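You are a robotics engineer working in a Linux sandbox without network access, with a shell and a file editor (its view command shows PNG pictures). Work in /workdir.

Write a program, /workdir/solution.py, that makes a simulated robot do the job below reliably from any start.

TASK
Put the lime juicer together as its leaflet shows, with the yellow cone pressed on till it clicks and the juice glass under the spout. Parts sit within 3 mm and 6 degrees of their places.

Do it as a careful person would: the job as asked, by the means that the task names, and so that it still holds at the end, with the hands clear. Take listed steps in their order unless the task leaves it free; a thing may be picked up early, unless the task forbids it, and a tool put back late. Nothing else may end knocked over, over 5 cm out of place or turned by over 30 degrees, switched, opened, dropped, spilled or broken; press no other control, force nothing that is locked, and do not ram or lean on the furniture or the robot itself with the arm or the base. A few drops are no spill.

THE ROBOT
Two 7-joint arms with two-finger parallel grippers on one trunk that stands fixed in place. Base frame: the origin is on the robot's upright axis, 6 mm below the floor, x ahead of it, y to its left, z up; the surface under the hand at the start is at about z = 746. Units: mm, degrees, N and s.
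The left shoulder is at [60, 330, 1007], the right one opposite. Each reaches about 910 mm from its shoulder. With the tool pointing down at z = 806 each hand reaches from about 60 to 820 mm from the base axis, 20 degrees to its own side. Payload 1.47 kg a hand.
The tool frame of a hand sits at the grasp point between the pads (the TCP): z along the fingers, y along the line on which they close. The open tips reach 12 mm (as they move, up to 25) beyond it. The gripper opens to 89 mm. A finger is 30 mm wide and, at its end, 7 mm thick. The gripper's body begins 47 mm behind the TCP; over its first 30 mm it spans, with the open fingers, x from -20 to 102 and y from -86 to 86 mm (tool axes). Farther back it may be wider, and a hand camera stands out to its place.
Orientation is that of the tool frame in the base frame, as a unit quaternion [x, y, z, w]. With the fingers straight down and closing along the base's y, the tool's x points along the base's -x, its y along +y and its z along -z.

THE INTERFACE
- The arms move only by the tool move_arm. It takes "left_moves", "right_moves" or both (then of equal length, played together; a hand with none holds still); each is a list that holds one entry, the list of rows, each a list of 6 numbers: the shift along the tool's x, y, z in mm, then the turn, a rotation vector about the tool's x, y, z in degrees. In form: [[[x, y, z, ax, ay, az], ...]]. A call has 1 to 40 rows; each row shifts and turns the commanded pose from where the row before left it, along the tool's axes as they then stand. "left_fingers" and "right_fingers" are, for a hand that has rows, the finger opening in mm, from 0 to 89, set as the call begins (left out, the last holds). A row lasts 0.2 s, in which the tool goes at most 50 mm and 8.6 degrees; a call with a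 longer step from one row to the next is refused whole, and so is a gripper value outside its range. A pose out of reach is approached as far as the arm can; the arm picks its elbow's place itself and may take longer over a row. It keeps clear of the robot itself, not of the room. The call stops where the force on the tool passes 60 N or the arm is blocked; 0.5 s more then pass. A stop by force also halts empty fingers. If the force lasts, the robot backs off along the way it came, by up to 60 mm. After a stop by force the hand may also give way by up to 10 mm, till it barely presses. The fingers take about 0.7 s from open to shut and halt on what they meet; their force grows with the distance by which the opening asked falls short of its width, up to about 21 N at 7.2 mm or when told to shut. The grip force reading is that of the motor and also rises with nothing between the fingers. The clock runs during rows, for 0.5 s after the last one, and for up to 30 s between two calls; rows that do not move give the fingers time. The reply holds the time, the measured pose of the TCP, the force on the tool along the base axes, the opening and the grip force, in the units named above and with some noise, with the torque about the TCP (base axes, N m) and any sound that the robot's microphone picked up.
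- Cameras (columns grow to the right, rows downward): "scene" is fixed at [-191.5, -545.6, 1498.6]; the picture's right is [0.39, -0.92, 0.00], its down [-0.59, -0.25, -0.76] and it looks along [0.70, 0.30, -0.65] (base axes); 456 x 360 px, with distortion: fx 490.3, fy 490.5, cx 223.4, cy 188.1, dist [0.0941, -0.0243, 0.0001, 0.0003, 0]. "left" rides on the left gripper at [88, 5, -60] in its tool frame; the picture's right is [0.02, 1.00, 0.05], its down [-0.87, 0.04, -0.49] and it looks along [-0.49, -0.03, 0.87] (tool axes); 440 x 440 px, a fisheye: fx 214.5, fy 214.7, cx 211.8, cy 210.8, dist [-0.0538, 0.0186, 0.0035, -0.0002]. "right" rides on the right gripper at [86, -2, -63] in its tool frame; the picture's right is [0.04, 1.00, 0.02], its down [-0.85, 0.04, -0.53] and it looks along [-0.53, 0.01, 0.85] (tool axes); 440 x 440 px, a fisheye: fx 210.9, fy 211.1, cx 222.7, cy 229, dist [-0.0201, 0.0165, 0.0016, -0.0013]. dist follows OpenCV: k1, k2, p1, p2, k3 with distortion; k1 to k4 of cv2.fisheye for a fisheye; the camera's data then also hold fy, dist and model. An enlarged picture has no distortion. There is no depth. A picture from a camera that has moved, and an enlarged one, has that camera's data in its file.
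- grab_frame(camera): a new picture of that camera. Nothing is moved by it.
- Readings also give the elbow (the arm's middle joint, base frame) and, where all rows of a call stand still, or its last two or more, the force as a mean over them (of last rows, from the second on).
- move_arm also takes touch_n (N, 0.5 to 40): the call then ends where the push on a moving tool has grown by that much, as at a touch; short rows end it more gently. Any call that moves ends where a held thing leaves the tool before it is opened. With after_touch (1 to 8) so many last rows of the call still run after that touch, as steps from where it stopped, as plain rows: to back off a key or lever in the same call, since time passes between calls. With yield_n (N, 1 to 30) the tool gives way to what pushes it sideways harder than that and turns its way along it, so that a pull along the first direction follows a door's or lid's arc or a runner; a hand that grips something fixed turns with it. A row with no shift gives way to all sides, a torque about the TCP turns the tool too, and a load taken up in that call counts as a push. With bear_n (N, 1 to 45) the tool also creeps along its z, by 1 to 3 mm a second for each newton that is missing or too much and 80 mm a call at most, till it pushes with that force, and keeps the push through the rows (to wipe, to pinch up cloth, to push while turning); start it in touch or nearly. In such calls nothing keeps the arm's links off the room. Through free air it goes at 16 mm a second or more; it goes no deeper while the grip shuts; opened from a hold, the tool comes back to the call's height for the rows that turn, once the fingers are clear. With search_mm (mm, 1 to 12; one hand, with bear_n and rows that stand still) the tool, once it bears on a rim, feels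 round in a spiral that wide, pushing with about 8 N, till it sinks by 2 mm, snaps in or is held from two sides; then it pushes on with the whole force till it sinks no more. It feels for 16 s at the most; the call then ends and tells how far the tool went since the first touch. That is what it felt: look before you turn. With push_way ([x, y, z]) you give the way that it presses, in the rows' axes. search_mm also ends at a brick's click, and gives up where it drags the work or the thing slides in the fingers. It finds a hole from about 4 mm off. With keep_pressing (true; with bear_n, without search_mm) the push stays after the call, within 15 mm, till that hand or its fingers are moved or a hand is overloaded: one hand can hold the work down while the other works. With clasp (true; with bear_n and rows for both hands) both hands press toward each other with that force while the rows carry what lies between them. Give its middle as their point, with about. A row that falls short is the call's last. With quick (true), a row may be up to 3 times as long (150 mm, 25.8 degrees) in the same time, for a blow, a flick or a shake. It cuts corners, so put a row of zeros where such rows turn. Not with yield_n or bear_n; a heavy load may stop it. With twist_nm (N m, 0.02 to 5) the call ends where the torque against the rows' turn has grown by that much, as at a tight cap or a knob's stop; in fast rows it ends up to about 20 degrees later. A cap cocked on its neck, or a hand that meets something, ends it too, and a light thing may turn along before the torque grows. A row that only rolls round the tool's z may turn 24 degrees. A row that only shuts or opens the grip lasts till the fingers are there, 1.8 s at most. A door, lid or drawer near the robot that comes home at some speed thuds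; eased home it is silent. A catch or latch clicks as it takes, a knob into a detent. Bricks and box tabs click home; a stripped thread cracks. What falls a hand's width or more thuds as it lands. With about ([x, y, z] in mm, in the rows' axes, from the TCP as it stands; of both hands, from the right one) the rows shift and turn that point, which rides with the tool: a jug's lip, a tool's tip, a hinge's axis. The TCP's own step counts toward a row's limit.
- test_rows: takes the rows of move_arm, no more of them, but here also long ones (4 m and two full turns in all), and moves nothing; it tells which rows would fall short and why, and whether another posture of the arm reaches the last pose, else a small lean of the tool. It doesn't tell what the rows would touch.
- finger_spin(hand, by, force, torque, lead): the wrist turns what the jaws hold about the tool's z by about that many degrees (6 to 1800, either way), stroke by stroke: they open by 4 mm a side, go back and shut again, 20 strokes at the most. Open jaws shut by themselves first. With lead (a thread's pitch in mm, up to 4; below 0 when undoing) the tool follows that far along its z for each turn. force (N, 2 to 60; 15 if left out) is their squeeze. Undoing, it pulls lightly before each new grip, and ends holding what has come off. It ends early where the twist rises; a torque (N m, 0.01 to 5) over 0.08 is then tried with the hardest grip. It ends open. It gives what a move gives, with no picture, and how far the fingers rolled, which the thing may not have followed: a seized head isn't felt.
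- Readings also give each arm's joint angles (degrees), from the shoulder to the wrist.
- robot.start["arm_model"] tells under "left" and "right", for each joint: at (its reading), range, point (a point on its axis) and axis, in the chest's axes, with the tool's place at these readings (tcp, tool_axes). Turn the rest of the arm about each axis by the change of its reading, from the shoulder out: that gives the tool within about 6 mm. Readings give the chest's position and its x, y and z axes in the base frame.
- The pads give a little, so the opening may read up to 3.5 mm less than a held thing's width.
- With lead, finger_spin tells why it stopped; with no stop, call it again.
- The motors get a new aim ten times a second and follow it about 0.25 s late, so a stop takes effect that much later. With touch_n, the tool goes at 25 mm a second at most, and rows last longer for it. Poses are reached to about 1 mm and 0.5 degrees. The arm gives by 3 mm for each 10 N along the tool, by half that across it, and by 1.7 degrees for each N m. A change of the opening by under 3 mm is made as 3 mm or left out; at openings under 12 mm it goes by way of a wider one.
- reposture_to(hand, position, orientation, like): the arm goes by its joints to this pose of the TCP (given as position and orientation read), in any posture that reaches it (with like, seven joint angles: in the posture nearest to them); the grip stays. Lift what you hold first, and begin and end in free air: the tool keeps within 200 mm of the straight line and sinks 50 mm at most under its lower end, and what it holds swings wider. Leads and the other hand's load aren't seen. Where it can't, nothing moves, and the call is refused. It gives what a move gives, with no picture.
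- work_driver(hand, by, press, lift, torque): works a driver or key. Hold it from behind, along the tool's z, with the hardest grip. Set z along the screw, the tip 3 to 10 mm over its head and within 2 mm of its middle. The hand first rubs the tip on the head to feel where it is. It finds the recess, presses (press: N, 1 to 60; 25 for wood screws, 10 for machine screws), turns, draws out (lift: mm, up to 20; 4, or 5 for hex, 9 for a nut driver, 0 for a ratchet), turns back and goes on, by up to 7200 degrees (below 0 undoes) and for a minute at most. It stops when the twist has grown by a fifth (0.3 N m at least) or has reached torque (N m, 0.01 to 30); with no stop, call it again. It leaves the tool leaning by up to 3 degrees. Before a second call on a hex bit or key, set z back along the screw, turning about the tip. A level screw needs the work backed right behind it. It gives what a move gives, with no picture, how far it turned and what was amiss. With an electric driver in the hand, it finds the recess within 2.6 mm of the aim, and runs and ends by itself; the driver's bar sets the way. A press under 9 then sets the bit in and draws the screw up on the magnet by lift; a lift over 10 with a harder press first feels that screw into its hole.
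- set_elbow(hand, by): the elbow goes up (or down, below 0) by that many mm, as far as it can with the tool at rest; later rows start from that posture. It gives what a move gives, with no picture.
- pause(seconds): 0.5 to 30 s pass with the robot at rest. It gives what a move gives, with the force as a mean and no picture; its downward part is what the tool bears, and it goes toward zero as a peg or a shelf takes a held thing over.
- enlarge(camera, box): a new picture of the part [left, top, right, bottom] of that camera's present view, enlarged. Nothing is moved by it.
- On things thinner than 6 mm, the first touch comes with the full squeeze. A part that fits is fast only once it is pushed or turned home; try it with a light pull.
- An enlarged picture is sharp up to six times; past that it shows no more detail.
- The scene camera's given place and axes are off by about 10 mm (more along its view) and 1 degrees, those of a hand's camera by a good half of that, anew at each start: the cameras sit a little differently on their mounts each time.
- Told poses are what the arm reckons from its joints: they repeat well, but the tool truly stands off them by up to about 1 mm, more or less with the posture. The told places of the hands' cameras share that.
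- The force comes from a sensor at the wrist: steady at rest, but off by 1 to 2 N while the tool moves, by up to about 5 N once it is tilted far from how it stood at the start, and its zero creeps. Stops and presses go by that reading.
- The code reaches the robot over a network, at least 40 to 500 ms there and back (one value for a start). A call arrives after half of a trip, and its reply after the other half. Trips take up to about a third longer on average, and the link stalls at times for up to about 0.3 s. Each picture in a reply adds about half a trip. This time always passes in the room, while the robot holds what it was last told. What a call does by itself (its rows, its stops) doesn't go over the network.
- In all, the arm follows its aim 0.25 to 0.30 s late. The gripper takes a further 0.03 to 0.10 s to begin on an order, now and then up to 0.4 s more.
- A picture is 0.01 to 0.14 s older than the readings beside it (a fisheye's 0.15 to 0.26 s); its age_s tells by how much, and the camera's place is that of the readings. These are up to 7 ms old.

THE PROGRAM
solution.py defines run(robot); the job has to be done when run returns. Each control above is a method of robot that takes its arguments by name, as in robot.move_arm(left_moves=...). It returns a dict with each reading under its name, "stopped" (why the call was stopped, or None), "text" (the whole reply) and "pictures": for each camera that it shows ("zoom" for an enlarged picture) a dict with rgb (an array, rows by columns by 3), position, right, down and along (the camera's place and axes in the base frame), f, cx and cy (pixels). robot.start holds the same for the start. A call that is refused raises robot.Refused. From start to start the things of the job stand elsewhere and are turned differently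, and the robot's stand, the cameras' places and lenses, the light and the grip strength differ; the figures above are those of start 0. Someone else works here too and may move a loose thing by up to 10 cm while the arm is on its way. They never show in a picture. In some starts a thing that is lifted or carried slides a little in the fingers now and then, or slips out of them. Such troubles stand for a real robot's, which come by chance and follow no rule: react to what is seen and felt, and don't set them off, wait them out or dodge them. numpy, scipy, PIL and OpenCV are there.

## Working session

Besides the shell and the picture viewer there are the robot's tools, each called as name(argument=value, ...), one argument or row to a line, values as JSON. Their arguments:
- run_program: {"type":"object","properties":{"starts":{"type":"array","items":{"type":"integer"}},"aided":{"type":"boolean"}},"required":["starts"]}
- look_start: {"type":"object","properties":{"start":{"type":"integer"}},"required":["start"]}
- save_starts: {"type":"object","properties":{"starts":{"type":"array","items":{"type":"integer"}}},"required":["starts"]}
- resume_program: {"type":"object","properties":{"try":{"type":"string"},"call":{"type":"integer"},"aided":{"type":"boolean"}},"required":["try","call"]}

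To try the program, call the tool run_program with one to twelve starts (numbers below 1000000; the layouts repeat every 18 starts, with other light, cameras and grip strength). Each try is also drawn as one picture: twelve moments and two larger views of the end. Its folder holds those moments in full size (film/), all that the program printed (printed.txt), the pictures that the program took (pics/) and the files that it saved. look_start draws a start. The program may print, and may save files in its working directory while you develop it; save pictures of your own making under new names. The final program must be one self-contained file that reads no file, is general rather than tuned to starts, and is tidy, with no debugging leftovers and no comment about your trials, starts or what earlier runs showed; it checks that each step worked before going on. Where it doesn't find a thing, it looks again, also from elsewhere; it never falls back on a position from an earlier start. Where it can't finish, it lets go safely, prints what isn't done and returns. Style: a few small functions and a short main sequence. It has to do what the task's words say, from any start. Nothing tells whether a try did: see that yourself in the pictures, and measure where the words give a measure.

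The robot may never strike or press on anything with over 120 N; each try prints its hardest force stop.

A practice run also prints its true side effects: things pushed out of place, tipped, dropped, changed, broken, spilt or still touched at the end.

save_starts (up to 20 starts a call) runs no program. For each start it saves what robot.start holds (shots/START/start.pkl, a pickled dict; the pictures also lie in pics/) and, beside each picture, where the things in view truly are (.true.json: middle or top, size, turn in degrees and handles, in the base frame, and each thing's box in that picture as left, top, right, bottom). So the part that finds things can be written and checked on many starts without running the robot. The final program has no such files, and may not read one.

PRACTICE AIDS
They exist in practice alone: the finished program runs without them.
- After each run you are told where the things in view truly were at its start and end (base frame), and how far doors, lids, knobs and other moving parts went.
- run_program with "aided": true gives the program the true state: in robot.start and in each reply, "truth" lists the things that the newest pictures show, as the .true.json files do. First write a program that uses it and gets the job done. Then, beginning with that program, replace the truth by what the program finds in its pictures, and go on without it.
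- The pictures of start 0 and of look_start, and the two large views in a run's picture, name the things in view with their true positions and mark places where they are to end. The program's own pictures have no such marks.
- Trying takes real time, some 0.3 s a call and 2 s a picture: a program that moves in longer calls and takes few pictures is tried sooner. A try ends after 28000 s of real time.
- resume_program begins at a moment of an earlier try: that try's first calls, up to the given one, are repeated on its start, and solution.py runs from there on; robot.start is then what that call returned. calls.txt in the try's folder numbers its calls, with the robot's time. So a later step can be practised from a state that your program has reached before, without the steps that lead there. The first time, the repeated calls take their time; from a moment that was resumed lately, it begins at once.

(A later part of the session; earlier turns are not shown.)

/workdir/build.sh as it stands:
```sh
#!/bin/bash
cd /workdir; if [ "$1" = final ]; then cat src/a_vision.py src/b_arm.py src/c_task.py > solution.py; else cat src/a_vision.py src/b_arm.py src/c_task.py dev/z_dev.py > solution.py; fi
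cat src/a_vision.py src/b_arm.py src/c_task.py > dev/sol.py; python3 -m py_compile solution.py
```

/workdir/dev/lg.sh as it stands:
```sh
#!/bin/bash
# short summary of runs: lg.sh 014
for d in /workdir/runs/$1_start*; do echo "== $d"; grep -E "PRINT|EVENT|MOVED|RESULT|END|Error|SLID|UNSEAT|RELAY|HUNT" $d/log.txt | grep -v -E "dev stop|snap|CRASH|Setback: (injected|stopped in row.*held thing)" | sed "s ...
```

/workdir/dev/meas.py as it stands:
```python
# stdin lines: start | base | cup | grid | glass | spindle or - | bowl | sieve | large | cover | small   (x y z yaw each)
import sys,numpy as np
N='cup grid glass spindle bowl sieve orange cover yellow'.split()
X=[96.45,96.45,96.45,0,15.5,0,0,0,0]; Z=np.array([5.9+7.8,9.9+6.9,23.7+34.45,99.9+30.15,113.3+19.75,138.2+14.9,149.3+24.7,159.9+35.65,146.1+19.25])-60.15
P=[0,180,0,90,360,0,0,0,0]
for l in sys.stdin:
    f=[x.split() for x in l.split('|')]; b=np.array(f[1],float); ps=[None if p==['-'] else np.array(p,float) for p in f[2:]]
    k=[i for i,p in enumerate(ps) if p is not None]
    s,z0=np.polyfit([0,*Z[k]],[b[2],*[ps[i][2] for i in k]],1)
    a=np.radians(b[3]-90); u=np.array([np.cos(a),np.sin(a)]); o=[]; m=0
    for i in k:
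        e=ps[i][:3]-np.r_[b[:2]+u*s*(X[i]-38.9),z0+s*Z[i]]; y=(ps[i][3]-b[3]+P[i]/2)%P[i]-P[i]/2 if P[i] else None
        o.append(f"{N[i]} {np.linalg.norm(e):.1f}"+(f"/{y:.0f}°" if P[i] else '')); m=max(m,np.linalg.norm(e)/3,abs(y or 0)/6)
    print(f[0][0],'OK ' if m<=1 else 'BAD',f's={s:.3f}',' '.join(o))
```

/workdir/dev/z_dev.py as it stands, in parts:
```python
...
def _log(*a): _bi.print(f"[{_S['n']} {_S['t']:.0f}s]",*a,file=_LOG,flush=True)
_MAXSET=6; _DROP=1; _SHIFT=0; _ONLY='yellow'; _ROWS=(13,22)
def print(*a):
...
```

```bash
cd /workdir && dev/lg.sh 040 150 | grep -v -E "END|SLID"; n=$(grep -m1 "HUNT yellow" runs/040_start24/log.txt | sed 's/\[\([0-9]*\) .*/\1/'); awk -F'[][ ]' -v n=$n '$2>=n+1 && $2<=n+9' runs/040_start24/log.txt | cut -c1-150; grep -B3 "PRINT Setback: the fingers" runs/040_start24/log.txt | grep -E "mv . (1[0-9]|2[0-9]) " | cut -c1-100
```

```text
== /workdir/runs/040_start24
[139 265s] UNSEATED juice glass [-0.5 -1.7 -0. ] t0.4
[141 267s] UNSEATED juice glass [-0.5 -1.7 -0. ] t0.4
[199 366s] EVENT DROP small cone [600.2, 30.1, 1007.6] o 0.0
[228 443s] HUNT yellow cone v59 0.59 [610.9  33.7 914.7] h14.9 t119.5 ERR [0.6 0.5 1.6] yaw 0.0 truetilt 119
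[228 443s] PLAN RELAY yellow cone left cost 205.8 | psi -51 lean 33 str 423 | psi -123 lean 50 str 462 crowd [174.7   0. ]
[235 487s] PRINT Setback: the fingers met something on their way to the yellow cone.
[262 552s] HUNT yellow cone v72 0.59 [613.2  32.7 914.9] h33.3 t119.1 ERR [0.8 0.6 1.9] yaw 0.0 truetilt 119
[262 552s] PLAN RELAY yellow cone right cost 187.6 | psi 67 lean 34 str 590 | psi 72 lean 50 str 413 crowd [188.   0.]
[270 599s] PRINT Setback: the fingers met something on their way to the yellow cone.
[298 667s] HUNT yellow cone v85 0.57 [612.6  31.5 913.7] h33.4 t118.9 ERR [ 0.1 -0.7  0.8] yaw 0.0 truetilt 119
[298 667s] PLAN RELAY yellow cone left cost 241.2 | psi -51 lean 30 str 452 | psi -123 lean 50 str 462 crowd [181.2   0. ]
[305 712s] PRINT Setback: the fingers met something on their way to the yellow cone.
[332 776s] HUNT yellow cone v98 0.59 [612.5  31.9 914.4] h33.2 t119.1 ERR [0.1 0.7 1.4] yaw 0.0 truetilt 119
[332 776s] PLAN RELAY yellow cone right cost 222.7 | psi 67 lean 34 str 589 | psi 62 lean 50 str 381 crowd [194.3   0. ]
[340 824s] PRINT Setback: the fingers met something on their way to the yellow cone.
[368 892s] HUNT yellow cone v111 0.58 [612.3  31.3 914.8] h15.1 t119.1 ERR [0.8 0.1 1.8] yaw 0.0 truetilt 119
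[368 892s] PLAN RELAY yellow cone left cost 261.8 | psi -51 lean 33 str 426 | psi -123 lean 50 str 462 crowd [170.8   0. ]
[375 936s] PRINT Setback: the fingers met something on their way to the yellow cone.
[378 936s] RESULT BAD 4 cup 0.6 grid 1.2/2 spindle 2.6/0/t6 glass 2.1 bowl 1.6/3 sieve 3.0 cone 34.5/t119 cone 294.4 cover 310.9
== /workdir/runs/040_start30
[161 336s] EVENT DROP small cone [464.0, -145.9, 994.8] o 0.0
[191 420s] HUNT yellow cone v50 0.62 [ 459.9 -137.7  892. ] h0.7 t36.1 ERR [ 0.5  0.8 -0.1] yaw 0.0 truetilt 37
[262 587s] PRINT The juicer is together.
[265 587s] RESULT OK cup 1.8 grid 1.2/2 spindle 1.4/0 glass 1.6 bowl 1.5/0 sieve 1.1 cone 1.3 cone 2.0 cover 1.2
== /workdir/runs/040_start46
[165 317s] EVENT DROP small cone [551.1, 36.8, 1011.4] o 0.0
[194 392s] HUNT yellow cone v50 0.72 [554.2  48.3 906.9] h-0.9 t35.3 ERR [-0.4 -0.3 -0.8] yaw 0.0 truetilt 34
[270 557s] PRINT The juicer is together.
[273 557s] RESULT OK cup 1.3 grid 1.4/0 spindle 1.5/0 glass 1.9 bowl 1.6/-1 sieve 1.6 cone 1.6 cone 0.7 cover 0.7
== /workdir/runs/040_start69
[65 161s] PRINT Setback: the drip grid is not where it should be.
[93 245s] HUNT drip grid v29 0.94 [ 580.6 -424.9  742.8] h49.8 t0.0 ERR [-0.4  0.1 -0.7] yaw -0.2 truetilt 0
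[189 417s] EVENT DROP small cone [534.0, -173.2, 994.0] o 0.0
[199 440s] UNSEATED yellow cone [23.8 14.2  3.3] t3.0
[217 491s] HUNT yellow cone v62 0.62 [ 536.1 -172.   886. ] h-8.5 t8.8 ERR [-0.2  0.6  0. ] yaw 0.0 truetilt 11
[220 526s] UNSEATED yellow cone [24.2 14.6  4.9] t11.8
[261 599s] UNSEATED juice glass [ 1.4  0.7 -0. ] t0.2
[300 669s] PRINT The juicer is together.
[303 669s] RESULT OK cup 1.2 grid 0.9/0 spindle 1.3/-1 glass 1.8 bowl 0.7/1 sieve 0.7 cone 1.4 cone 1.7 cover 0.3
[229 478s]    mv l rep [581.2, 52.0, 1003.7] F [0.0, -0.4, 0.0] o 88.8 j [47, 4, -22, 118, 27, 29, -68] e [121, 292, 1296]
[230 479s]    mv l 3 [581.2, 52.0, 1003.7] F [0.1, -0.5, 0.1] o 56.1 j [47, 4, -22, 118, 27, 29, -68] e [121, 292, 1296]
[231 479s]  spot yellow cone v63 score 0.87 [610.2  33.8 915.1] h15.1 t119.3 ERR [-0.3  0.6  2. ] yaw 0.0 truetilt 119
[232 481s]    mv l 3 [581.7, 79.1, 962.3] F [0.0, -0.5, 0.4] o 56.1 j [45, 5, -21, 122, 36, 25, -78] e [128, 288, 1294]
[233 484s]    mv l 21 [590.2, 69.0, 942.9] F [0.0, -0.5, 0.2] o 56.1 j [44, 9, -19, 121, 40, 24, -81] e [141, 275, 1288]
[234 485s]    mv l 3 [589.6, 69.5, 944.1] F [-0.1, -0.5, 0.2] o 68.6 j [44, 9, -20, 121, 40, 24, -81] e [141, 275, 1287]
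[235 487s]    mv l 8 [572.2, 62.9, 1020.4] F [-0.1, -0.2, 0.1] o 68.6 j [46, 0, -21, 119, 24, 31, -66] e [109, 307, 1300]
[235 487s] PRINT Setback: the fingers met something on their way to the yellow cone.
[236 489s]    mv l rep [576.3, 23.3, 1011.7] F [0.0, -0.3, 0.2] o 68.6 j [30, 25, 0, 75, 0, 78, -135] e [209, 242, 1249]
[237 491s]    mv l 3 [576.2, 23.1, 1011.7] F [0.0, -0.4, 0.3] o 88.8 j [30, 25, 0, 75, 0, 78, -135] e [209, 242, 1249]
[233 484s]    mv l 21 [590.2, 69.0, 942.9] F [0.0, -0.5, 0.2] o 56.1 j [44, 9, -19, 121, 40, 24, -81
[268 596s]    mv r 21 [588.4, 70.5, 945.9] F [-0.8, -0.1, 1.4] o 47.2 j [50, 40, -3, 67, -32, 75, -5
[303 708s]    mv l 21 [597.9, 69.1, 940.4] F [-1.1, -0.3, 0.5] o 56.1 j [42, 13, -22, 113, 42, 36, -
[338 820s]    mv r 21 [587.6, 70.5, 945.2] F [-0.4, 0.2, 1.9] o 46.9 j [50, 40, -3, 68, -32, 75, -49
[373 933s]    mv l 21 [591.7, 67.5, 943.3] F [-0.3, 0.0, 1.4] o 56.1 j [41, 9, -17, 120, 38, 24, -79
```

```bash
cd /workdir && sed -i "s/_MAXSET=6; _DROP=1; _SHIFT=0; _ONLY='yellow'/_MAXSET=6; _DROP=0; _SHIFT=0; _ONLY=''/" dev/z_dev.py && ./build.sh final && awk 'length>120' solution.py | wc -l && grep -c "DEV WRAPPER" solution.py; rm -rf src_v5; cp -r src src_v5; md5sum solution.py; diff src_v4/c_task.py src/c_task.py | grep '^>'
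```

```text
0
0
8cee6521717fddf6ed8ee3e318f25c35  solution.py
>         return min(self.workers or self.arms, key=lambda arm: norm(T[:3, 3] - arm.shoulder))
>     out = np.clip(500 + arm.sign * bench.base[1, 3], 400, 520)
>     home = pose(370, arm.sign * out, arm.shoulder[2] + 90) @ DOWN
> def look_over_board(bench):
>     """Wide views from four places along the board."""
>     views = []
>     for y, twist in ((-210, 120), (-110, -120), (110, 120), (210, -120)):
>         over = bench.board @ pose(20, y)
>         arm = bench.nearest(over)
>         travel(bench, arm, at_least(vantage(arm, over, 260, twist), bench.top() + 85), opening=89)
>         views.append(arm.look())
>     return views
> 
> 
>     """Finds board and juicer base roughly: at first from where the hands are, after that from over the board."""
>     views = [arm.first_view for arm in bench.arms] if bench.board is None else look_over_board(bench)
>     bench.board, size = find_board(views, bench.arms[0].shoulder[2] - 255)
>     bench.base, score = search(views, BASE, Relief(bench.board, {}), bench.board, WHOLE_BOARD)
>     Part.size *= size
>     if score < .7 * BASE.least:
>         raise Trouble('the juicer base does not show clearly')
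>     if abs(heading(inv(base) @ turned(views, BASE, base))) > 5:
>         raise Trouble('the drip tray points another way than it seemed')
>     views = look_over_board(bench)
>         if score > .46:
>     under_brim = part.brim and tilt(T) > 90           # it overhangs, so the fingers come in along their length
>     arm.go(take @ pose(z=-50) if under_brim else clear_of(part, T, take, 12))
>         let_go(arm, part, T)
```

run_program(
  starts=[416,417,418,419,420,421,422,423,424,425,426,427],
)

```text
start 416: the program ran to its end; ended at 474 s after 230 calls; force stops 0; side effects: none; picture: runs/041_start416/film.png
truly, at the start (base frame, mm): juicer base middle [508.0, -41.0, 805.0], turned -59.0 degrees; drip cup middle [430.0, -171.0, 754.0], turned -80.0 degrees; drip grid middle [669.0, -249.0, 753.0], turned 90.0 degrees; juice glass middle [557.0, -290.0, 780.0], turned 173.0 degrees; drive spindle middle [420.0, 59.0, 769.0], turned 101.0 degrees; juice bowl middle [555.0, 138.0, 766.0], turned -125.0 degrees; pulp sieve middle [617.0, -144.0, 761.0], turned -73.0 degrees; large cone middle [463.0, -278.0, 770.0], turned -99.0 degrees; dust cover middle [409.0, 182.0, 781.0], turned -79.0 degrees; small cone middle [581.0, 267.0, 765.0], turned -128.0 degrees; draining board middle [525.0, -28.0, 742.0], turned -79.0 degrees; water beaker middle [474.0, -403.0, 767.0], turned -77.0 degrees; cream pot middle [549.0, -398.0, 755.0], turned -50.0 degrees; pudding sample middle [419.0, -501.0, 757.0], turned -50.0 degrees
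truly, at the end (base frame, mm): juicer base middle [508.0, -41.0, 805.0], turned -59.0 degrees; drip cup middle [460.0, -69.0, 760.0], turned -92.0 degrees; drip grid middle [460.0, -70.0, 762.0], turned 123.0 degrees; juice glass middle [460.0, -69.0, 803.0], turned -127.0 degrees; drive spindle middle [541.0, -22.0, 873.0], turned 121.0 degrees; juice bowl middle [528.0, -29.0, 876.0], turned -59.0 degrees; pulp sieve middle [542.0, -22.0, 895.0], turned -64.0 degrees; large cone middle [541.0, -23.0, 915.0], turned -70.0 degrees; dust cover middle [542.0, -22.0, 936.0], turned -100.0 degrees; small cone middle [541.0, -22.0, 907.0], turned -158.0 degrees; pudding sample middle [419.0, -501.0, 757.0], turned -50.0 degrees; napkin middle [470.0, 432.0, 756.0], its own corners [[465.0, 501.0, 737.0], [383.0, 395.0, 740.0], [471.0, 305.0, 737.0], [546.0, 522.0, 739.0]], 29% lying open; water beaker middle [474.0, -403.0, 767.0], turned -77.0 degrees; cream pot middle [549.0, -398.0, 755.0], turned -50.0 degrees
The juicer is together.

start 417: the program ran to its end; ended at 393 s after 196 calls; force stops 0; side effects: none; picture: runs/041_start417/film.png
truly, at the start (base frame, mm): juicer base middle [548.0, -352.0, 811.0], turned -138.0 degrees; drip cup middle [388.0, -354.0, 759.0], turned 24.0 degrees; drip grid middle [435.0, -611.0, 758.0], turned 37.0 degrees; juice glass middle [380.0, -519.0, 785.0], turned -123.0 degrees; drive spindle middle [550.0, -221.0, 774.0], turned -128.0 degrees; juice bowl middle [702.0, -313.0, 771.0], turned -82.0 degrees; pulp sieve middle [522.0, -504.0, 766.0], turned -81.0 degrees; large cone middle [339.0, -444.0, 776.0], turned -39.0 degrees; dust cover middle [627.0, -121.0, 786.0], turned -97.0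 degrees; small cone middle [801.0, -209.0, 770.0], turned -164.0 degrees; pudding sample middle [235.0, -573.0, 761.0], turned -119.0 degrees; water beaker middle [248.0, -666.0, 771.0], turned -150.0 degrees; cream pot middle [385.0, -692.0, 759.0], turned -77.0 degrees; draining board middle [545.0, -359.0, 747.0], turned -131.0 degrees
truly, at the end (base frame, mm): juicer base middle [548.0, -352.0, 811.0], turned -138.0 degrees; drip cup middle [509.0, -310.0, 765.0], turned 77.0 degrees; drip grid middle [509.0, -309.0, 768.0], turned 44.0 degrees; juice glass middle [510.0, -311.0, 809.0], turned -89.0 degrees; drive spindle middle [574.0, -381.0, 879.0], turned -137.0 degrees; juice bowl middle [564.0, -369.0, 883.0], turned -137.0 degrees; pulp sieve middle [574.0, -381.0, 902.0], turned -67.0 degrees; large cone middle [575.0, -381.0, 923.0], turned -25.0 degrees; dust cover middle [574.0, -381.0, 944.0], turned -123.0 degrees; small cone middle [574.0, -381.0, 914.0], turned -180.0 degrees; pudding sample middle [235.0, -573.0, 761.0], turned -119.0 degrees; cream pot middle [385.0, -692.0, 759.0], turned -77.0 degrees; water beaker middle [248.0, -666.0, 771.0], turned -150.0 degrees; draining board middle [545.0, -359.0, 747.0], turned -131.0 degrees; tasting spoon middle [451.0, -758.0, 747.0], turned -109.0 degrees
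The juicer is together.

start 418: the program ran to its end; ended at 454 s after 242 calls; force stops 0; side effects: none; picture: runs/041_start418/film.png
truly, at the start (base frame, mm): juicer base middle [510.0, -17.0, 818.0], turned -71.0 degrees; drip cup middle [387.0, -134.0, 765.0], turned -66.0 degrees; drip grid middle [634.0, -261.0, 764.0], turned 118.0 degrees; juice glass middle [531.0, -242.0, 792.0], turned -137.0 degrees; drive spindle middle [425.0, 102.0, 781.0], turned 89.0 degrees; juice bowl middle [576.0, 140.0, 777.0], turned -59.0 degrees; pulp sieve middle [609.0, -166.0, 772.0], turned -50.0 degrees; large cone middle [418.0, -210.0, 782.0], turned -150.0 degrees; dust cover middle [429.0, 218.0, 793.0], turned -16.0 degrees; small cone middle [618.0, 256.0, 777.0], turned 32.0 degrees; draining board middle [518.0, -3.0, 752.0], turned -88.0 degrees; water beaker middle [492.0, -371.0, 776.0], turned -104.0 degrees; cream pot middle [575.0, -360.0, 765.0], turned -47.0 degrees; pudding sample middle [394.0, -423.0, 767.0], turned -131.0 degrees; tasting spoon middle [638.0, -424.0, 753.0], turned -116.0 degrees; napkin middle [575.0, 483.0, 767.0], its own corners [[577.0, 552.0, 748.0], [484.0, 456.0, 751.0], [562.0, 356.0, 748.0], [661.0, 564.0, 750.0]], 29% lying open
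truly, at the end (base frame, mm): juicer base middle [511.0, -17.0, 818.0], turned -71.0 degrees; drip cup middle [455.0, -35.0, 771.0], turned -99.0 degrees; drip grid middle [455.0, -34.0, 774.0], turned 109.0 degrees; juice glass middle [457.0, -34.0, 815.0], turned -90.0 degrees; drive spindle middle [548.0, -4.0, 887.0], turned 109.0 degrees; juice bowl middle [534.0, -8.0, 891.0], turned -71.0 degrees; pulp sieve middle [549.0, -3.0, 910.0], turned -33.0 degrees; large cone middle [548.0, -4.0, 931.0], turned -132.0 degrees; dust cover middle [548.0, -4.0, 953.0], turned -29.0 degrees; small cone middle [548.0, -4.0, 923.0], turned 9.0 degrees; pudding sample middle [394.0, -423.0, 767.0], turned -131.0 degrees; water beaker middle [492.0, -371.0, 776.0], turned -104.0 degrees; napkin middle [575.0, 483.0, 767.0], its own corners [[577.0, 552.0, 748.0], [484.0, 456.0, 751.0], [562.0, 356.0, 748.0], [661.0, 564.0, 750.0]], 29% lying open; lid middle [-13.0, -531.0, 1016.0], turned -81.0 degrees; sugar jar middle [-13.0, -531.0, 964.0], turned -81.0 degrees; cream pot middle [575.0, -360.0, 765.0], turned -47.0 degrees
The juicer is together.

start 419: the program ran to its end; ended at 533 s after 224 calls; force stops 0; side effects: none; picture: runs/041_start419/film.png
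truly, at the start (base frame, mm): juicer base middle [535.0, 35.0, 802.0], turned -79.0 degrees; drip cup middle [427.0, -78.0, 749.0], turned 76.0 degrees; drip grid middle [686.0, -215.0, 748.0], turned -1.0 degrees; juice glass middle [555.0, -189.0, 776.0], turned 152.0 degrees; drive spindle middle [444.0, 159.0, 765.0], turned 96.0 degrees; juice bowl middle [617.0, 187.0, 761.0], turned 169.0 degrees; pulp sieve middle [651.0, -70.0, 756.0], turned 104.0 degrees; large cone middle [464.0, -160.0, 766.0], turned -27.0 degrees; dust cover middle [438.0, 271.0, 777.0], turned -143.0 degrees; small cone middle [610.0, 353.0, 761.0], turned 158.0 degrees; draining board middle [544.0, 59.0, 736.0], turned -84.0 degrees; pudding sample middle [453.0, -393.0, 752.0], turned -39.0 degrees
truly, at the end (base frame, mm): juicer base middle [535.0, 35.0, 802.0], turned -79.0 degrees; drip cup middle [478.0, 24.0, 755.0], turned 42.0 degrees; drip grid middle [478.0, 25.0, 758.0], turned 102.0 degrees; juice glass middle [479.0, 25.0, 800.0], turned -172.0 degrees; drive spindle middle [574.0, 43.0, 872.0], turned 102.0 degrees; juice bowl middle [557.0, 40.0, 876.0], turned -80.0 degrees; pulp sieve middle [574.0, 43.0, 896.0], turned 119.0 degrees; large cone middle [573.0, 44.0, 917.0], turned -11.0 degrees; dust cover middle [575.0, 44.0, 939.0], turned -167.0 degrees; small cone middle [574.0, 43.0, 909.0], turned 124.0 degrees; napkin middle [461.0, 538.0, 751.0], its own corners [[450.0, 606.0, 732.0], [378.0, 494.0, 735.0], [474.0, 411.0, 732.0], [529.0, 635.0, 734.0]], 29% lying open; pudding sample middle [453.0, -393.0, 752.0], turned -39.0 degrees; water beaker middle [541.0, -373.0, 762.0], turned -81.0 degrees; lid middle [-33.0, -628.0, 1000.0], turned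 -109.0 degrees; cream pot middle [608.0, -307.0, 750.0], turned -96.0 degrees
The juicer is together.

start 420: the program ran to its end; ended at 482 s after 257 calls; force stops 0; side effects: none; picture: runs/041_start420/film.png
truly, at the start (base frame, mm): juicer base middle [568.0, 25.0, 810.0], turned -108.0 degrees; drip cup middle [446.0, -73.0, 760.0], turned 56.0 degrees; drip grid middle [623.0, -260.0, 759.0], turned 146.0 degrees; juice glass middle [495.0, -202.0, 785.0], turned 159.0 degrees; drive spindle middle [485.0, 147.0, 775.0], turned 172.0 degrees; juice bowl middle [641.0, 155.0, 771.0], turned -29.0 degrees; pulp sieve middle [589.0, -125.0, 767.0], turned 5.0 degrees; large cone middle [422.0, -169.0, 776.0], turned 35.0 degrees; dust cover middle [486.0, 257.0, 786.0], turned -168.0 degrees; small cone middle [709.0, 267.0, 771.0], turned -49.0 degrees; pudding sample middle [389.0, -415.0, 764.0], turned -101.0 degrees
truly, at the end (base frame, mm): juicer base middle [568.0, 25.0, 810.0], turned -108.0 degrees; drip cup middle [517.0, 42.0, 766.0], turned 64.0 degrees; drip grid middle [517.0, 42.0, 768.0], turned -109.0 degrees; juice glass middle [517.0, 42.0, 808.0], turned 178.0 degrees; drive spindle middle [604.0, 14.0, 877.0], turned 164.0 degrees; juice bowl middle [589.0, 18.0, 880.0], turned -109.0 degrees; pulp sieve middle [604.0, 13.0, 899.0], turned 14.0 degrees; large cone middle [604.0, 14.0, 919.0], turned 54.0 degrees; dust cover middle [603.0, 12.0, 939.0], turned 172.0 degrees; small cone middle [604.0, 14.0, 911.0], turned -69.0 degrees; pudding sample middle [389.0, -415.0, 764.0], turned -101.0 degrees; water beaker middle [511.0, -454.0, 774.0], turned -114.0 degrees; napkin middle [563.0,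 485.0, 762.0], its own corners [[564.0, 554.0, 744.0], [473.0, 456.0, 747.0], [553.0, 358.0, 744.0], [647.0, 568.0, 745.0]], 29% lying open; cream pot middle [598.0, -421.0, 762.0], turned -55.0 degrees
The juicer is together.

start 421: the program ran to its end; ended at 497 s after 242 calls; force stops 0; side effects: none; picture: runs/041_start421/film.png
truly, at the start (base frame, mm): juicer base middle [517.0, 57.0, 807.0], turned -79.0 degrees; drip cup middle [409.0, -51.0, 755.0], turned 164.0 degrees; drip grid middle [647.0, -165.0, 754.0], turned -158.0 degrees; juice glass middle [551.0, -188.0, 782.0], turned -178.0 degrees; drive spindle middle [395.0, 167.0, 770.0], turned 102.0 degrees; juice bowl middle [536.0, 251.0, 767.0], turned 66.0 degrees; pulp sieve middle [600.0, -62.0, 762.0], turned -147.0 degrees; large cone middle [412.0, -148.0, 772.0], turned 149.0 degrees; dust cover middle [374.0, 271.0, 783.0], turned 159.0 degrees; small cone middle [559.0, 379.0, 766.0], turned 47.0 degrees; pudding sample middle [441.0, -382.0, 756.0], turned -33.0 degrees; water beaker middle [528.0, -352.0, 766.0], turned -83.0 degrees; draining board middle [505.0, 78.0, 742.0], turned -78.0 degrees; cream pot middle [608.0, -270.0, 754.0], turned -39.0 degrees
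truly, at the end (base frame, mm): juicer base middle [517.0, 57.0, 807.0], turned -79.0 degrees; drip cup middle [460.0, 46.0, 760.0], turned 161.0 degrees; drip grid middle [461.0, 46.0, 763.0], turned -79.0 degrees; juice glass middle [461.0, 47.0, 805.0], turned -140.0 degrees; drive spindle middle [555.0, 64.0, 878.0], turned 104.0 degrees; juice bowl middle [540.0, 61.0, 881.0], turned -79.0 degrees; pulp sieve middle [555.0, 64.0, 901.0], turned -138.0 degrees; large cone middle [556.0, 64.0, 922.0], turned 158.0 degrees; dust cover middle [556.0, 63.0, 944.0], turned 148.0 degrees; small cone middle [555.0, 64.0, 914.0], turned 16.0 degrees; pudding sample middle [441.0, -382.0, 756.0], turned -33.0 degrees; napkin middle [474.0, 549.0, 756.0], its own corners [[467.0, 618.0, 737.0], [389.0, 509.0, 740.0], [481.0, 422.0, 737.0], [547.0, 642.0, 739.0]], 29% lying open; water beaker middle [528.0, -352.0, 766.0], turned -83.0 degrees; lid middle [-23.0, -556.0, 1006.0], turned -61.0 degrees; sugar jar middle [-23.0, -556.0, 953.0], turned -61.0 degrees; cream pot middle [608.0, -270.0, 754.0], turned -39.0 degrees
The juicer is together.

start 422: the program ran to its end; ended at 585 s after 279 calls; force stops 0; side effects: none; picture: runs/041_start422/film.png
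truly, at the start (base frame, mm): juicer base middle [620.0, -36.0, 798.0], turned -65.0 degrees; drip cup middle [534.0, -173.0, 747.0], turned -102.0 degrees; drip grid middle [778.0, -250.0, 746.0], turned 14.0 degrees; juice glass middle [649.0, -250.0, 773.0], turned -131.0 degrees; drive spindle middle [508.0, 70.0, 762.0], turned -178.0 degrees; juice bowl middle [666.0, 124.0, 759.0], turned -110.0 degrees; pulp sieve middle [718.0, -167.0, 754.0], turned -102.0 degrees; large cone middle [533.0, -253.0, 764.0], turned 157.0 degrees; dust cover middle [499.0, 172.0, 774.0], turned 151.0 degrees; small cone middle [651.0, 249.0, 758.0], turned 159.0 degrees; draining board middle [614.0, -17.0, 735.0], turned -79.0 degrees; pudding sample middle [546.0, -463.0, 751.0], turned -81.0 degrees; water beaker middle [650.0, -388.0, 762.0], turned -123.0 degrees
truly, at the end (base frame, mm): juicer base middle [620.0, -36.0, 798.0], turned -65.0 degrees; drip cup middle [569.0, -60.0, 753.0], turned 47.0 degrees; drip grid middle [569.0, -60.0, 756.0], turned 119.0 degrees; juice glass middle [570.0, -60.0, 796.0], turned -77.0 degrees; juice bowl middle [640.0, -26.0, 869.0], turned -67.0 degrees; pulp sieve middle [655.0, -19.0, 888.0], turned -106.0 degrees; large cone middle [654.0, -19.0, 909.0], turned -179.0 degrees; dust cover middle [655.0, -18.0, 930.0], turned 126.0 degrees; small cone middle [654.0, -19.0, 901.0], turned 134.0 degrees; lid middle [49.0, -611.0, 999.0], turned -64.0 degrees; sugar jar middle [49.0, -611.0, 947.0], turned -64.0 degrees; pudding sample middle [546.0, -463.0, 751.0], turned -81.0 degrees; napkin middle [596.0, 471.0, 749.0], its own corners [[591.0, 539.0, 731.0], [509.0, 434.0, 734.0], [596.0, 343.0, 731.0], [673.0, 560.0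, 732.0]], 29% lying open
Setback: the orange cone is not where it should be.
The juicer is together.

start 423: the program ran to its end; ended at 551 s after 260 calls; force stops 0; side effects: none; picture: runs/041_start423/film.png
truly, at the start (base frame, mm): juicer base middle [492.0, 20.0, 805.0], turned -97.0 degrees; drip cup middle [384.0, -104.0, 752.0], turned 68.0 degrees; drip grid middle [619.0, -264.0, 751.0], turned -11.0 degrees; juice glass middle [486.0, -233.0, 779.0], turned -40.0 degrees; drive spindle middle [398.0, 109.0, 767.0], turned 91.0 degrees; juice bowl middle [560.0, 161.0, 764.0], turned 78.0 degrees; pulp sieve middle [570.0, -119.0, 759.0], turned 153.0 degrees; large cone middle [395.0, -207.0, 769.0], turned -170.0 degrees; dust cover middle [389.0, 220.0, 780.0], turned 146.0 degrees; small cone middle [582.0, 285.0, 763.0], turned -36.0 degrees; draining board middle [488.0, 0.0, 739.0], turned -89.0 degrees; pudding sample middle [399.0, -393.0, 754.0], turned -82.0 degrees; cream pot middle [523.0, -374.0, 752.0], turned -117.0 degrees
truly, at the end (base frame, mm): juicer base middle [492.0, 20.0, 805.0], turned -97.0 degrees; drip cup middle [435.0, 27.0, 758.0], turned 90.0 degrees; drip grid middle [434.0, 27.0, 761.0], turned 81.0 degrees; juice glass middle [434.0, 27.0, 802.0], turned -8.0 degrees; drive spindle middle [531.0, 14.0, 875.0], turned 82.0 degrees; juice bowl middle [514.0, 15.0, 878.0], turned -97.0 degrees; pulp sieve middle [530.0, 14.0, 898.0], turned 164.0 degrees; large cone middle [531.0, 14.0, 919.0], turned -141.0 degrees; dust cover middle [530.0, 14.0, 941.0], turned 126.0 degrees; small cone middle [531.0, 14.0, 910.0], turned -64.0 degrees; napkin middle [440.0, 466.0, 753.0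], its own corners [[433.0, 534.0, 735.0], [354.0, 426.0, 738.0], [446.0, 338.0, 735.0], [513.0, 558.0, 736.0]], 29% lying open; pudding sample middle [399.0, -393.0, 754.0], turned -82.0 degrees; water beaker middle [496.0, -473.0, 764.0], turned -60.0 degrees; cream pot middle [523.0, -374.0, 752.0], turned -117.0 degrees
Setback: the drip grid is not where it should be.
The juicer is together.

start 424: the program ran to its end; ended at 524 s after 227 calls; force stops 1, the hardest at 60 N; side effects: none; picture: runs/041_start424/film.png
truly, at the start (base frame, mm): juicer base middle [523.0, 17.0, 812.0], turned -97.0 degrees; drip cup middle [426.0, -72.0, 761.0], turned 98.0 degrees; drip grid middle [636.0, -257.0, 760.0], turned -21.0 degrees; juice glass middle [499.0, -213.0, 787.0], turned -77.0 degrees; drive spindle middle [445.0, 128.0, 776.0], turned 84.0 degrees; juice bowl middle [604.0, 186.0, 773.0], turned -109.0 degrees; pulp sieve middle [598.0, -131.0, 768.0], turned -37.0 degrees; large cone middle [438.0, -163.0, 778.0], turned -153.0 degrees; dust cover middle [440.0, 257.0, 788.0], turned 1.0 degrees; small cone middle [624.0, 286.0, 772.0], turned 81.0 degrees; pudding sample middle [396.0, -372.0, 764.0], turned -139.0 degrees; draining board middle [530.0, 21.0, 749.0], turned -91.0 degrees; water beaker middle [502.0, -366.0, 774.0], turned -106.0 degrees
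truly, at the end (base frame, mm): juicer base middle [523.0, 17.0, 812.0], turned -97.0 degrees; drip cup middle [468.0, 24.0, 767.0], turned 111.0 degrees; drip grid middle [467.0, 25.0, 770.0], turned 82.0 degrees; juice glass middle [468.0, 24.0, 810.0], turned -53.0 degrees; drive spindle middle [561.0, 12.0, 880.0], turned 81.0 degrees; juice bowl middle [546.0, 14.0, 883.0], turned -97.0 degrees; pulp sieve middle [560.0, 12.0, 903.0], turned -23.0 degrees; large cone middle [561.0, 12.0, 923.0], turned -129.0 degrees; dust cover middle [561.0, 12.0, 944.0], turned -26.0 degrees; small cone middle [561.0, 12.0, 915.0], turned 54.0 degrees; pudding sample middle [396.0, -372.0, 764.0], turned -139.0 degrees; napkin middle [535.0, 469.0, 763.0], its own corners [[534.0, 538.0, 745.0], [445.0, 438.0, 748.0], [527.0, 342.0, 745.0], [617.0, 554.0, 746.0]], 29% lying open; water beaker middle [502.0, -366.0, 774.0], turned -106.0 degrees; cream pot middle [546.0, -446.0, 762.0], turned -131.0 degrees
The juicer is together.

start 425: the program ran to its end; ended at 701 s after 307 calls; force stops 0; side effects: none; picture: runs/041_start425/film.png
truly, at the start (base frame, mm): juicer base middle [438.0, 32.0, 814.0], turned -98.0 degrees; drip cup middle [299.0, -80.0, 762.0], turned 73.0 degrees; drip grid middle [538.0, -245.0, 761.0], turned -136.0 degrees; juice glass middle [424.0, -218.0, 788.0], turned 17.0 degrees; drive spindle middle [360.0, 145.0, 777.0], turned 85.0 degrees; juice bowl middle [513.0, 159.0, 773.0], turned 88.0 degrees; pulp sieve middle [482.0, -132.0, 768.0], turned -172.0 degrees; large cone middle [550.0, 301.0, 778.0], turned -12.0 degrees; dust cover middle [362.0, 252.0, 789.0], turned 24.0 degrees; small cone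 middle [290.0, -169.0, 773.0], turned 59.0 degrees; draining board middle [439.0, 29.0, 749.0], turned -95.0 degrees; cream pot middle [451.0, -375.0, 763.0], turned -112.0 degrees; water beaker middle [404.0, -438.0, 776.0], turned -110.0 degrees; tasting spoon middle [534.0, -395.0, 750.0], turned -49.0 degrees; pudding sample middle [282.0, -439.0, 765.0], turned -29.0 degrees; tasting tray leaflet middle [775.0, -176.0, 876.0], turned -89.0 degrees
truly, at the end (base frame, mm): juicer base middle [438.0, 32.0, 814.0], turned -98.0 degrees; drip cup middle [381.0, 41.0, 767.0], turned 88.0 degrees; drip grid middle [381.0, 40.0, 770.0], turned -101.0 degrees; juice glass middle [381.0, 40.0, 812.0], turned 54.0 degrees; drive spindle middle [476.0, 27.0, 884.0], turned 83.0 degrees; juice bowl middle [461.0, 29.0, 887.0], turned -96.0 degrees; pulp sieve middle [477.0, 27.0, 907.0], turned -167.0 degrees; large cone middle [475.0, 27.0, 928.0], turned -46.0 degrees; dust cover middle [477.0, 26.0, 949.0], turned -2.0 degrees; small cone middle [476.0, 27.0, 919.0], turned 133.0 degrees; water beaker middle [404.0, -438.0, 776.0], turned -110.0 degrees; pudding sample middle [282.0, -439.0, 765.0], turned -29.0 degrees; napkin middle [465.0, 488.0, 763.0], its own corners [[466.0, 557.0, 744.0], [375.0, 459.0, 747.0], [454.0, 361.0, 744.0], [549.0, 571.0, 746.0]], 29% lying open; cream pot middle [451.0, -375.0, 763.0], turned -112.0 degrees; tasting spoon middle [534.0, -395.0, 750.0], turned -49.0 degrees
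Setback: the drip cup is not where it should be.
Setback: stopped in row 15 (left hand): the held thing left the tool; the commanded pose is now the measured one.
The juicer is together.

start 426: the program ran to its end; ended at 474 s after 235 calls; force stops 0; side effects: none; picture: runs/041_start426/film.png
truly, at the start (base frame, mm): juicer base middle [456.0, -148.0, 799.0], turned -112.0 degrees; drip cup middle [343.0, -213.0, 748.0], turned 108.0 degrees; drip grid middle [536.0, -419.0, 748.0], turned 146.0 degrees; juice glass middle [425.0, -357.0, 774.0], turned -108.0 degrees; drive spindle middle [394.0, -18.0, 763.0], turned 0.0 degrees; juice bowl middle [534.0, 14.0, 760.0], turned 142.0 degrees; pulp sieve middle [548.0, -274.0, 755.0], turned 129.0 degrees; large cone middle [351.0, -325.0, 765.0], turned 99.0 degrees; dust cover middle [399.0, 113.0, 775.0], turned -120.0 degrees; small cone middle [591.0, 127.0, 759.0], turned -90.0 degrees; cream pot middle [476.0, -479.0, 749.0], turned -106.0 degrees; water beaker middle [424.0, -564.0, 761.0], turned -151.0 degrees; pudding sample middle [309.0, -482.0, 751.0], turned -101.0 degrees; tasting spoon middle [553.0, -584.0, 737.0], turned -117.0 degrees; draining board middle [468.0, -130.0, 736.0], turned -96.0 degrees; tasting tray leaflet middle [789.0, -370.0, 867.0], turned -98.0 degrees
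truly, at the end (base frame, mm): juicer base middle [456.0, -148.0, 799.0], turned -112.0 degrees; drip cup middle [406.0, -127.0, 754.0], turned 82.0 degrees; drip grid middle [406.0, -128.0, 757.0], turned -111.0 degrees; juice glass middle [407.0, -128.0, 796.0], turned -74.0 degrees; drive spindle middle [491.0, -161.0, 865.0], turned -20.0 degrees; juice bowl middle [477.0, -156.0, 868.0], turned -111.0 degrees; pulp sieve middle [491.0, -161.0, 887.0], turned 143.0 degrees; large cone middle [491.0, -161.0, 907.0], turned 123.0 degrees; dust cover middle [492.0, -162.0, 928.0], turned -156.0 degrees; small cone middle [491.0, -161.0, 899.0], turned -117.0 degrees; water beaker middle [424.0, -564.0, 761.0], turned -151.0 degrees; pudding sample middle [309.0, -482.0, 751.0], turned -101.0 degrees; cream pot middle [476.0, -479.0, 749.0], turned -106.0 degrees; tasting spoon middle [553.0, -584.0, 737.0], turned -117.0 degrees; napkin middle [591.0, 335.0, 751.0], its own corners [[604.0, 403.0, 732.0], [498.0, 322.0, 735.0], [560.0, 212.0, 732.0], [688.0, 403.0, 734.0]], 29% lying open
The juicer is together.

start 427: the program ran to its end; ended at 579 s after 268 calls; force stops 0; side effects: none; picture: runs/041_start427/film.png
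truly, at the start (base frame, mm): juicer base middle [549.0, -143.0, 805.0], turned -90.0 degrees; drip cup middle [416.0, -214.0, 753.0], turned -84.0 degrees; drip grid middle [585.0, -445.0, 752.0], turned 118.0 degrees; juice glass middle [480.0, -372.0, 780.0], turned -175.0 degrees; drive spindle middle [464.0, -16.0, 768.0], turned 83.0 degrees; juice bowl middle [637.0, 7.0, 765.0], turned 129.0 degrees; pulp sieve middle [597.0, -294.0, 760.0], turned 73.0 degrees; large cone middle [382.0, -304.0, 770.0], turned -53.0 degrees; dust cover middle [486.0, 83.0, 781.0], turned 105.0 degrees; small cone middle [668.0, 121.0, 765.0], turned 134.0 degrees; cream pot middle [449.0, -486.0, 755.0], turned -103.0 degrees; water beaker middle [384.0, -561.0, 768.0], turned -108.0 degrees; pudding sample middle [281.0, -552.0, 757.0], turned -121.0 degrees; draining board middle [530.0, -137.0, 741.0], turned -101.0 degrees; tasting spoon middle [518.0, -603.0, 742.0], turned -149.0 degrees
truly, at the end (base frame, mm): juicer base middle [549.0, -143.0, 805.0], turned -90.0 degrees; drip cup middle [493.0, -143.0, 759.0], turned -83.0 degrees; drip grid middle [493.0, -144.0, 762.0], turned -89.0 degrees; juice glass middle [492.0, -144.0, 803.0], turned -124.0 degrees; drive spindle middle [587.0, -144.0, 874.0], turned 92.0 degrees; juice bowl middle [570.0, -143.0, 877.0], turned -91.0 degrees; pulp sieve middle [585.0, -143.0, 897.0], turned 86.0 degrees; large cone middle [588.0, -143.0, 917.0], turned -42.0 degrees; dust cover middle [585.0, -142.0, 938.0], turned 77.0 degrees; small cone middle [587.0, -144.0, 909.0], turned 115.0 degrees; water beaker middle [384.0, -561.0, 768.0], turned -108.0 degrees; pudding sample middle [281.0, -552.0, 757.0], turned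 -121.0 degrees; cream pot middle [449.0, -486.0, 755.0], turned -103.0 degrees; tasting spoon middle [518.0, -603.0, 742.0], turned -149.0 degrees; napkin middle [636.0, 321.0, 755.0], its own corners [[654.0, 388.0, 736.0], [542.0, 315.0, 739.0], [595.0, 201.0, 736.0], [738.0, 381.0, 738.0]], 29% lying open
The juicer is together.
```

```bash
cd /workdir && export OMP_NUM_THREADS=1 && python3 dev/meas.py <<'E'
416|508 -41 805 -59|460 -69 760 -92|460 -70 762 123|460 -69 803 -127|541 -22 873 121|528 -29 876 -59|542 -22 895 -64|541 -23 915 -70|542 -22 936 -100|541 -22 907 -158
417|548 -352 811 -138|509 -310 765 77|509 -309 768 44|510 -311 809 -89|574 -381 879 -137|564 -369 883 -137|574 -381 902 -67|575 -381 923 -25|574 -381 944 -123|574 -381 914 -180
418|511 -17 818 -71|455 -35 771 -99|455 -34 774 109|457 -34 815 -90|548 -4 887 109|534 -8 891 -71|549 -3 910 -33|548 -4 931 -132|548 -4 953 -29|548 -4 923 9
419|535 35 802 -79|478 24 755 42|478 25 758 102|479 25 800 -172|574 43 872 102|557 40 876 -80|574 43 896 119|573 44 917 -11|575 44 939 -167|574 43 909 124
420|568 25 810 -108|517 42 766 64|517 42 768 -109|517 42 808 178|604 14 877 164|589 18 880 -109|604 13 899 14|604 14 919 54|603 12 939 172|604 14 911 -69
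421|517 57 807 -79|460 46 760 161|461 46 763 -79|461 47 805 -140|555 64 878 104|540 61 881 -79|555 64 901 -138|556 64 922 158|556 63 944 148|555 64 914 16
422|620 -36 798 -65|569 -60 753 47|569 -60 756 119|570 -60 796 -77|-|640 -26 869 -67|655 -19 888 -106|654 -19 909 -179|655 -18 930 126|654 -19 901 134
423|492 20 805 -97|435 27 758 90|434 27 761 81|434 27 802 -8|531 14 875 82|514 15 878 -97|530 14 898 164|531 14 919 -141|530 14 941 126|531 14 910 -64
424|523 17 812 -97|468 24 767 111|467 25 770 82|468 24 810 -53|561 12 880 81|546 14 883 -97|560 12 903 -23|561 12 923 -129|561 12 944 -26|561 12 915 54
425|438 32 814 -98|381 41 767 88|381 40 770 -101|381 40 812 54|476 27 884 83|461 29 887 -96|477 27 907 -167|475 27 928 -46|477 26 949 -2|476 27 919 133
426|456 -148 799 -112|406 -127 754 82|406 -128 757 -111|407 -128 796 -74|491 -161 865 -20|477 -156 868 -111|491 -161 887 143|491 -161 907 123|492 -162 928 -156|491 -161 899 -117
427|549 -143 805 -90|493 -143 759 -83|493 -144 762 -89|492 -144 803 -124|587 -144 874 92|570 -143 877 -91|585 -143 897 86|588 -143 917 -42|585 -142 938 77|587 -144 909 115
E
ls runs/041_start424; grep -n -i -E "touch_n.{0,4}(30|40)|stop" runs/041_start424/calls.txt | cut -c1-220 | head; sed -n 165,172p runs/041_start424/calls.txt | cut -c1-200
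```

```text
416 OK  s=0.971 cup 0.8 grid 0.8/2° glass 0.8 spindle 0.8/0° bowl 0.7/0° sieve 1.7 orange 1.6 cover 1.7 yellow 0.8
417 OK  s=0.984 cup 1.1 grid 1.5/2° glass 1.1 spindle 0.9/1° bowl 0.8/1° sieve 0.7 orange 1.5 cover 0.7 yellow 0.7
418 OK  s=1.000 cup 1.7 grid 2.3/0° glass 1.8 spindle 0.5/0° bowl 1.8/0° sieve 1.8 orange 0.5 cover 0.4 yellow 0.5
419 OK  s=1.012 cup 0.2 grid 1.1/1° glass 1.6 spindle 0.9/1° bowl 1.4/-1° sieve 0.6 orange 1.6 cover 2.0 yellow 0.8
420 OK  s=0.957 cup 1.4 grid 1.5/-1° glass 1.4 spindle 0.8/2° bowl 0.4/-1° sieve 0.8 orange 0.8 cover 1.6 yellow 0.9
421 OK  s=1.013 cup 0.2 grid 1.2/0° glass 1.7 spindle 0.9/3° bowl 0.6/0° sieve 0.9 orange 0.7 cover 1.6 yellow 1.0
422 OK  s=0.974 cup 0.4 grid 0.4/4° glass 0.9 bowl 0.7/-2° sieve 1.3 orange 1.0 cover 2.1 yellow 1.2
423 OK  s=1.005 cup 0.5 grid 0.6/-2° glass 0.8 spindle 1.3/-1° bowl 2.5/0° sieve 1.5 orange 1.2 cover 1.5 yellow 1.3
424 OK  s=0.975 cup 0.7 grid 1.2/-1° glass 0.7 spindle 0.6/-2° bowl 0.5/0° sieve 0.8 orange 0.5 cover 0.5 yellow 0.6
425 OK  s=1.002 cup 1.0 grid 0.3/-3° glass 0.3 spindle 0.8/1° bowl 0.4/2° sieve 0.6 orange 1.7 cover 0.8 yellow 0.8
426 OK  s=0.955 cup 1.1 grid 1.1/1° glass 2.1 spindle 1.1/2° bowl 0.5/1° sieve 1.1 orange 1.1 cover 1.6 yellow 1.1
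427 OK  s=0.986 cup 0.8 grid 1.3/1° glass 1.0 spindle 1.1/2° bowl 2.1/-1° sieve 2.4 orange 0.7 cover 2.6 yellow 1.1
calls.txt
film
film.png
pics
printed.txt
solution.py
165 389.0 s move_arm
166 389.4 s enlarge
167 391.5 s move_arm
168 394.3 s move_arm
169 395.9 s move_arm
170 398.2 s move_arm
171 398.6 s enlarge
172 400.4 s move_arm
```

```bash
cd /workdir && cp solution.py final_v5.py && ./build.sh
```

```text
(no output)
```

run_program(
  starts=[424],
  aided=true,
)

```text
start 424: the program ran to its end; ended at 619 s after 264 calls; force stops 0; side effects: none; picture: runs/042_start424/film.png
truly, at the start (base frame, mm): juicer base middle [523.0, 17.0, 812.0], turned -97.0 degrees; drip cup middle [426.0, -72.0, 761.0], turned 98.0 degrees; drip grid middle [636.0, -257.0, 760.0], turned -21.0 degrees; juice glass middle [499.0, -213.0, 787.0], turned -77.0 degrees; drive spindle middle [445.0, 128.0, 776.0], turned 84.0 degrees; juice bowl middle [604.0, 186.0, 773.0], turned -109.0 degrees; pulp sieve middle [598.0, -131.0, 768.0], turned -37.0 degrees; large cone middle [438.0, -163.0, 778.0], turned -153.0 degrees; dust cover middle [440.0, 257.0, 788.0], turned 1.0 degrees; small cone middle [624.0, 286.0, 772.0], turned 81.0 degrees; pudding sample middle [396.0, -372.0, 764.0], turned -139.0 degrees; draining board middle [530.0, 21.0, 749.0], turned -91.0 degrees; water beaker middle [502.0, -366.0, 774.0], turned -106.0 degrees
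truly, at the end (base frame, mm): juicer base middle [524.0, 17.0, 812.0], turned -97.0 degrees; drip cup middle [469.0, 24.0, 767.0], turned 109.0 degrees; drip grid middle [468.0, 23.0, 770.0], turned 82.0 degrees; juice glass middle [469.0, 23.0, 810.0], turned -54.0 degrees; juice bowl middle [546.0, 14.0, 883.0], turned -98.0 degrees; pulp sieve middle [560.0, 12.0, 903.0], turned -24.0 degrees; large cone middle [562.0, 13.0, 923.0], turned -140.0 degrees; dust cover middle [561.0, 12.0, 944.0], turned -25.0 degrees; small cone middle [561.0, 12.0, 915.0], turned 64.0 degrees; pudding sample middle [396.0, -372.0, 764.0], turned -139.0 degrees; napkin middle [535.0, 469.0, 763.0], its own corners [[534.0, 538.0, 745.0], [445.0, 438.0, 748.0], [527.0, 342.0, 745.0], [617.0, 554.0, 746.0]], 29% lying open; water beaker middle [502.0, -366.0, 774.0], turned -106.0 degrees; cream pot middle [546.0, -446.0, 762.0], turned -131.0 degrees
Setback: stopped in row 8 (left hand): the held thing left the tool; the commanded pose is now the measured on
The juicer is together.
```

```bash
cd /workdir && ./build.sh final; md5sum solution.py; d=$(ls -d runs/04[2-9]_start424 | tail -1); grep -n -B5 -A3 "EVENT" $d/log.txt | cut -c1-260 | head -40; grep RESULT $d/log.txt
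```

```text
8cee6521717fddf6ed8ee3e318f25c35  solution.py
185-[155 364s]    mv l 2 [624.2, 285.4, 826.7] F [0.2, -0.2, 0.4] o 55.5 j [4, 27, 0, 103, 0, 48, 13] e [242, 316, 1241]
186-[156 369s]    mv l 18 [624.5, 285.6, 784.2] F [-0.7, -0.2, 0.0] o 55.5 j [4, 32, 0, 104, 0, 43, 13] e [259, 314, 1228]
187-[157 371s]    mv l 3 [624.5, 285.6, 784.4] F [-0.7, -0.1, 0.1] o 38.4 j [4, 31, 0, 104, 0, 43, 13] e [259, 314, 1228]
188-[158 372s]    mv l 3 [624.4, 285.6, 784.4] F [-0.5, 0.0, -0.1] o 38.4 j [4, 31, 0, 104, 0, 43, 13] e [259, 314, 1228]
189-[159 375s]    mv l 23 [624.0, 286.0, 910.9] F [0.0, 0.0, 0.2] o 0.0 j [4, 21, 0, 99, 0, 60, 13] e [214, 317, 1262]
190:[159 375s] EVENT ['stopped in row 8 (left hand): the held thing left the tool; the commanded pose is now the measured one']
191-[160 376s]    mv l 3 [624.3, 285.9, 910.9] F [-0.1, 0.0, 0.1] o 0.0 j [4, 21, 0, 98, 0, 60, 13] e [214, 317, 1262]
192-[160 376s] PRINT Setback: stopped in row 8 (left hand): the held thing left the tool; the commanded pose is now the measured one.
193-[161 378s]    mv l 5 [624.0, 285.7, 1002.4] F [-0.2, -0.6, 0.1] o 0.0 j [4, 17, 0, 88, 0, 73, 13] e [199, 319, 1270]
--
236-[205 491s]  spot yellow cone v56 score 0.80 [560.3  12.3 895.6] h-27.5 t0.0 ERR [-0.7  0.3 -1.7] yaw 0.0 truetilt 0
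237-[205 491s]  seated yellow cone [ 1.1 -0.2 -0. ] t0.0
238-[206 493s]    mv l 3 [559.7, 13.0, 982.1] F [-0.2, -0.4, 0.4] o 0.0 j [23, 24, 12, 83, -5, 73, 5] e [209, 254, 1253]
239-[207 495s]    mv l 4 [561.2, 12.5, 962.4] F [0.2, -0.1, 0.2] o 0.0 j [23, 24, 12, 85, -5, 70, 5] e [212, 254, 1251]
240-[208 498s]    mv l 13 [558.9, 12.3, 956.9] F [-0.6, -0.2, 2.6] o 0.0 j [22, 22, 12, 89, -5, 65, 5] e [204, 258, 1257]
241:[208 498s] EVENT ['heard: snap', 'touch']
242-[209 500s]    mv l 5 [560.3, 11.8, 996.6] F [0.1, -0.2, 0.0] o 0.0 j [23, 24, 12, 80, -5, 76, 5] e [209, 254, 1253]
243-[209 500s] PLAN orange cone right cost 1.3 | psi -15 lean 0 str 335 | psi -12 lean 0 str 555 crowd [0.  4.5]
244-[210 501s]    mv l 2 [560.8, 12.3, 1017.5] F [-0.1, -0.6, 0.1] o 0.0 j [23, 24, 12, 77, -5, 79, 5] e [209, 253, 1253]
[264 617s] RESULT OK cup 0.6 grid 0.9/-1 spindle 0.7/3 glass 1.0 bowl 0.8/-1 sieve 1.7 cone 0.9 cone 0.8 cover 0.7
```

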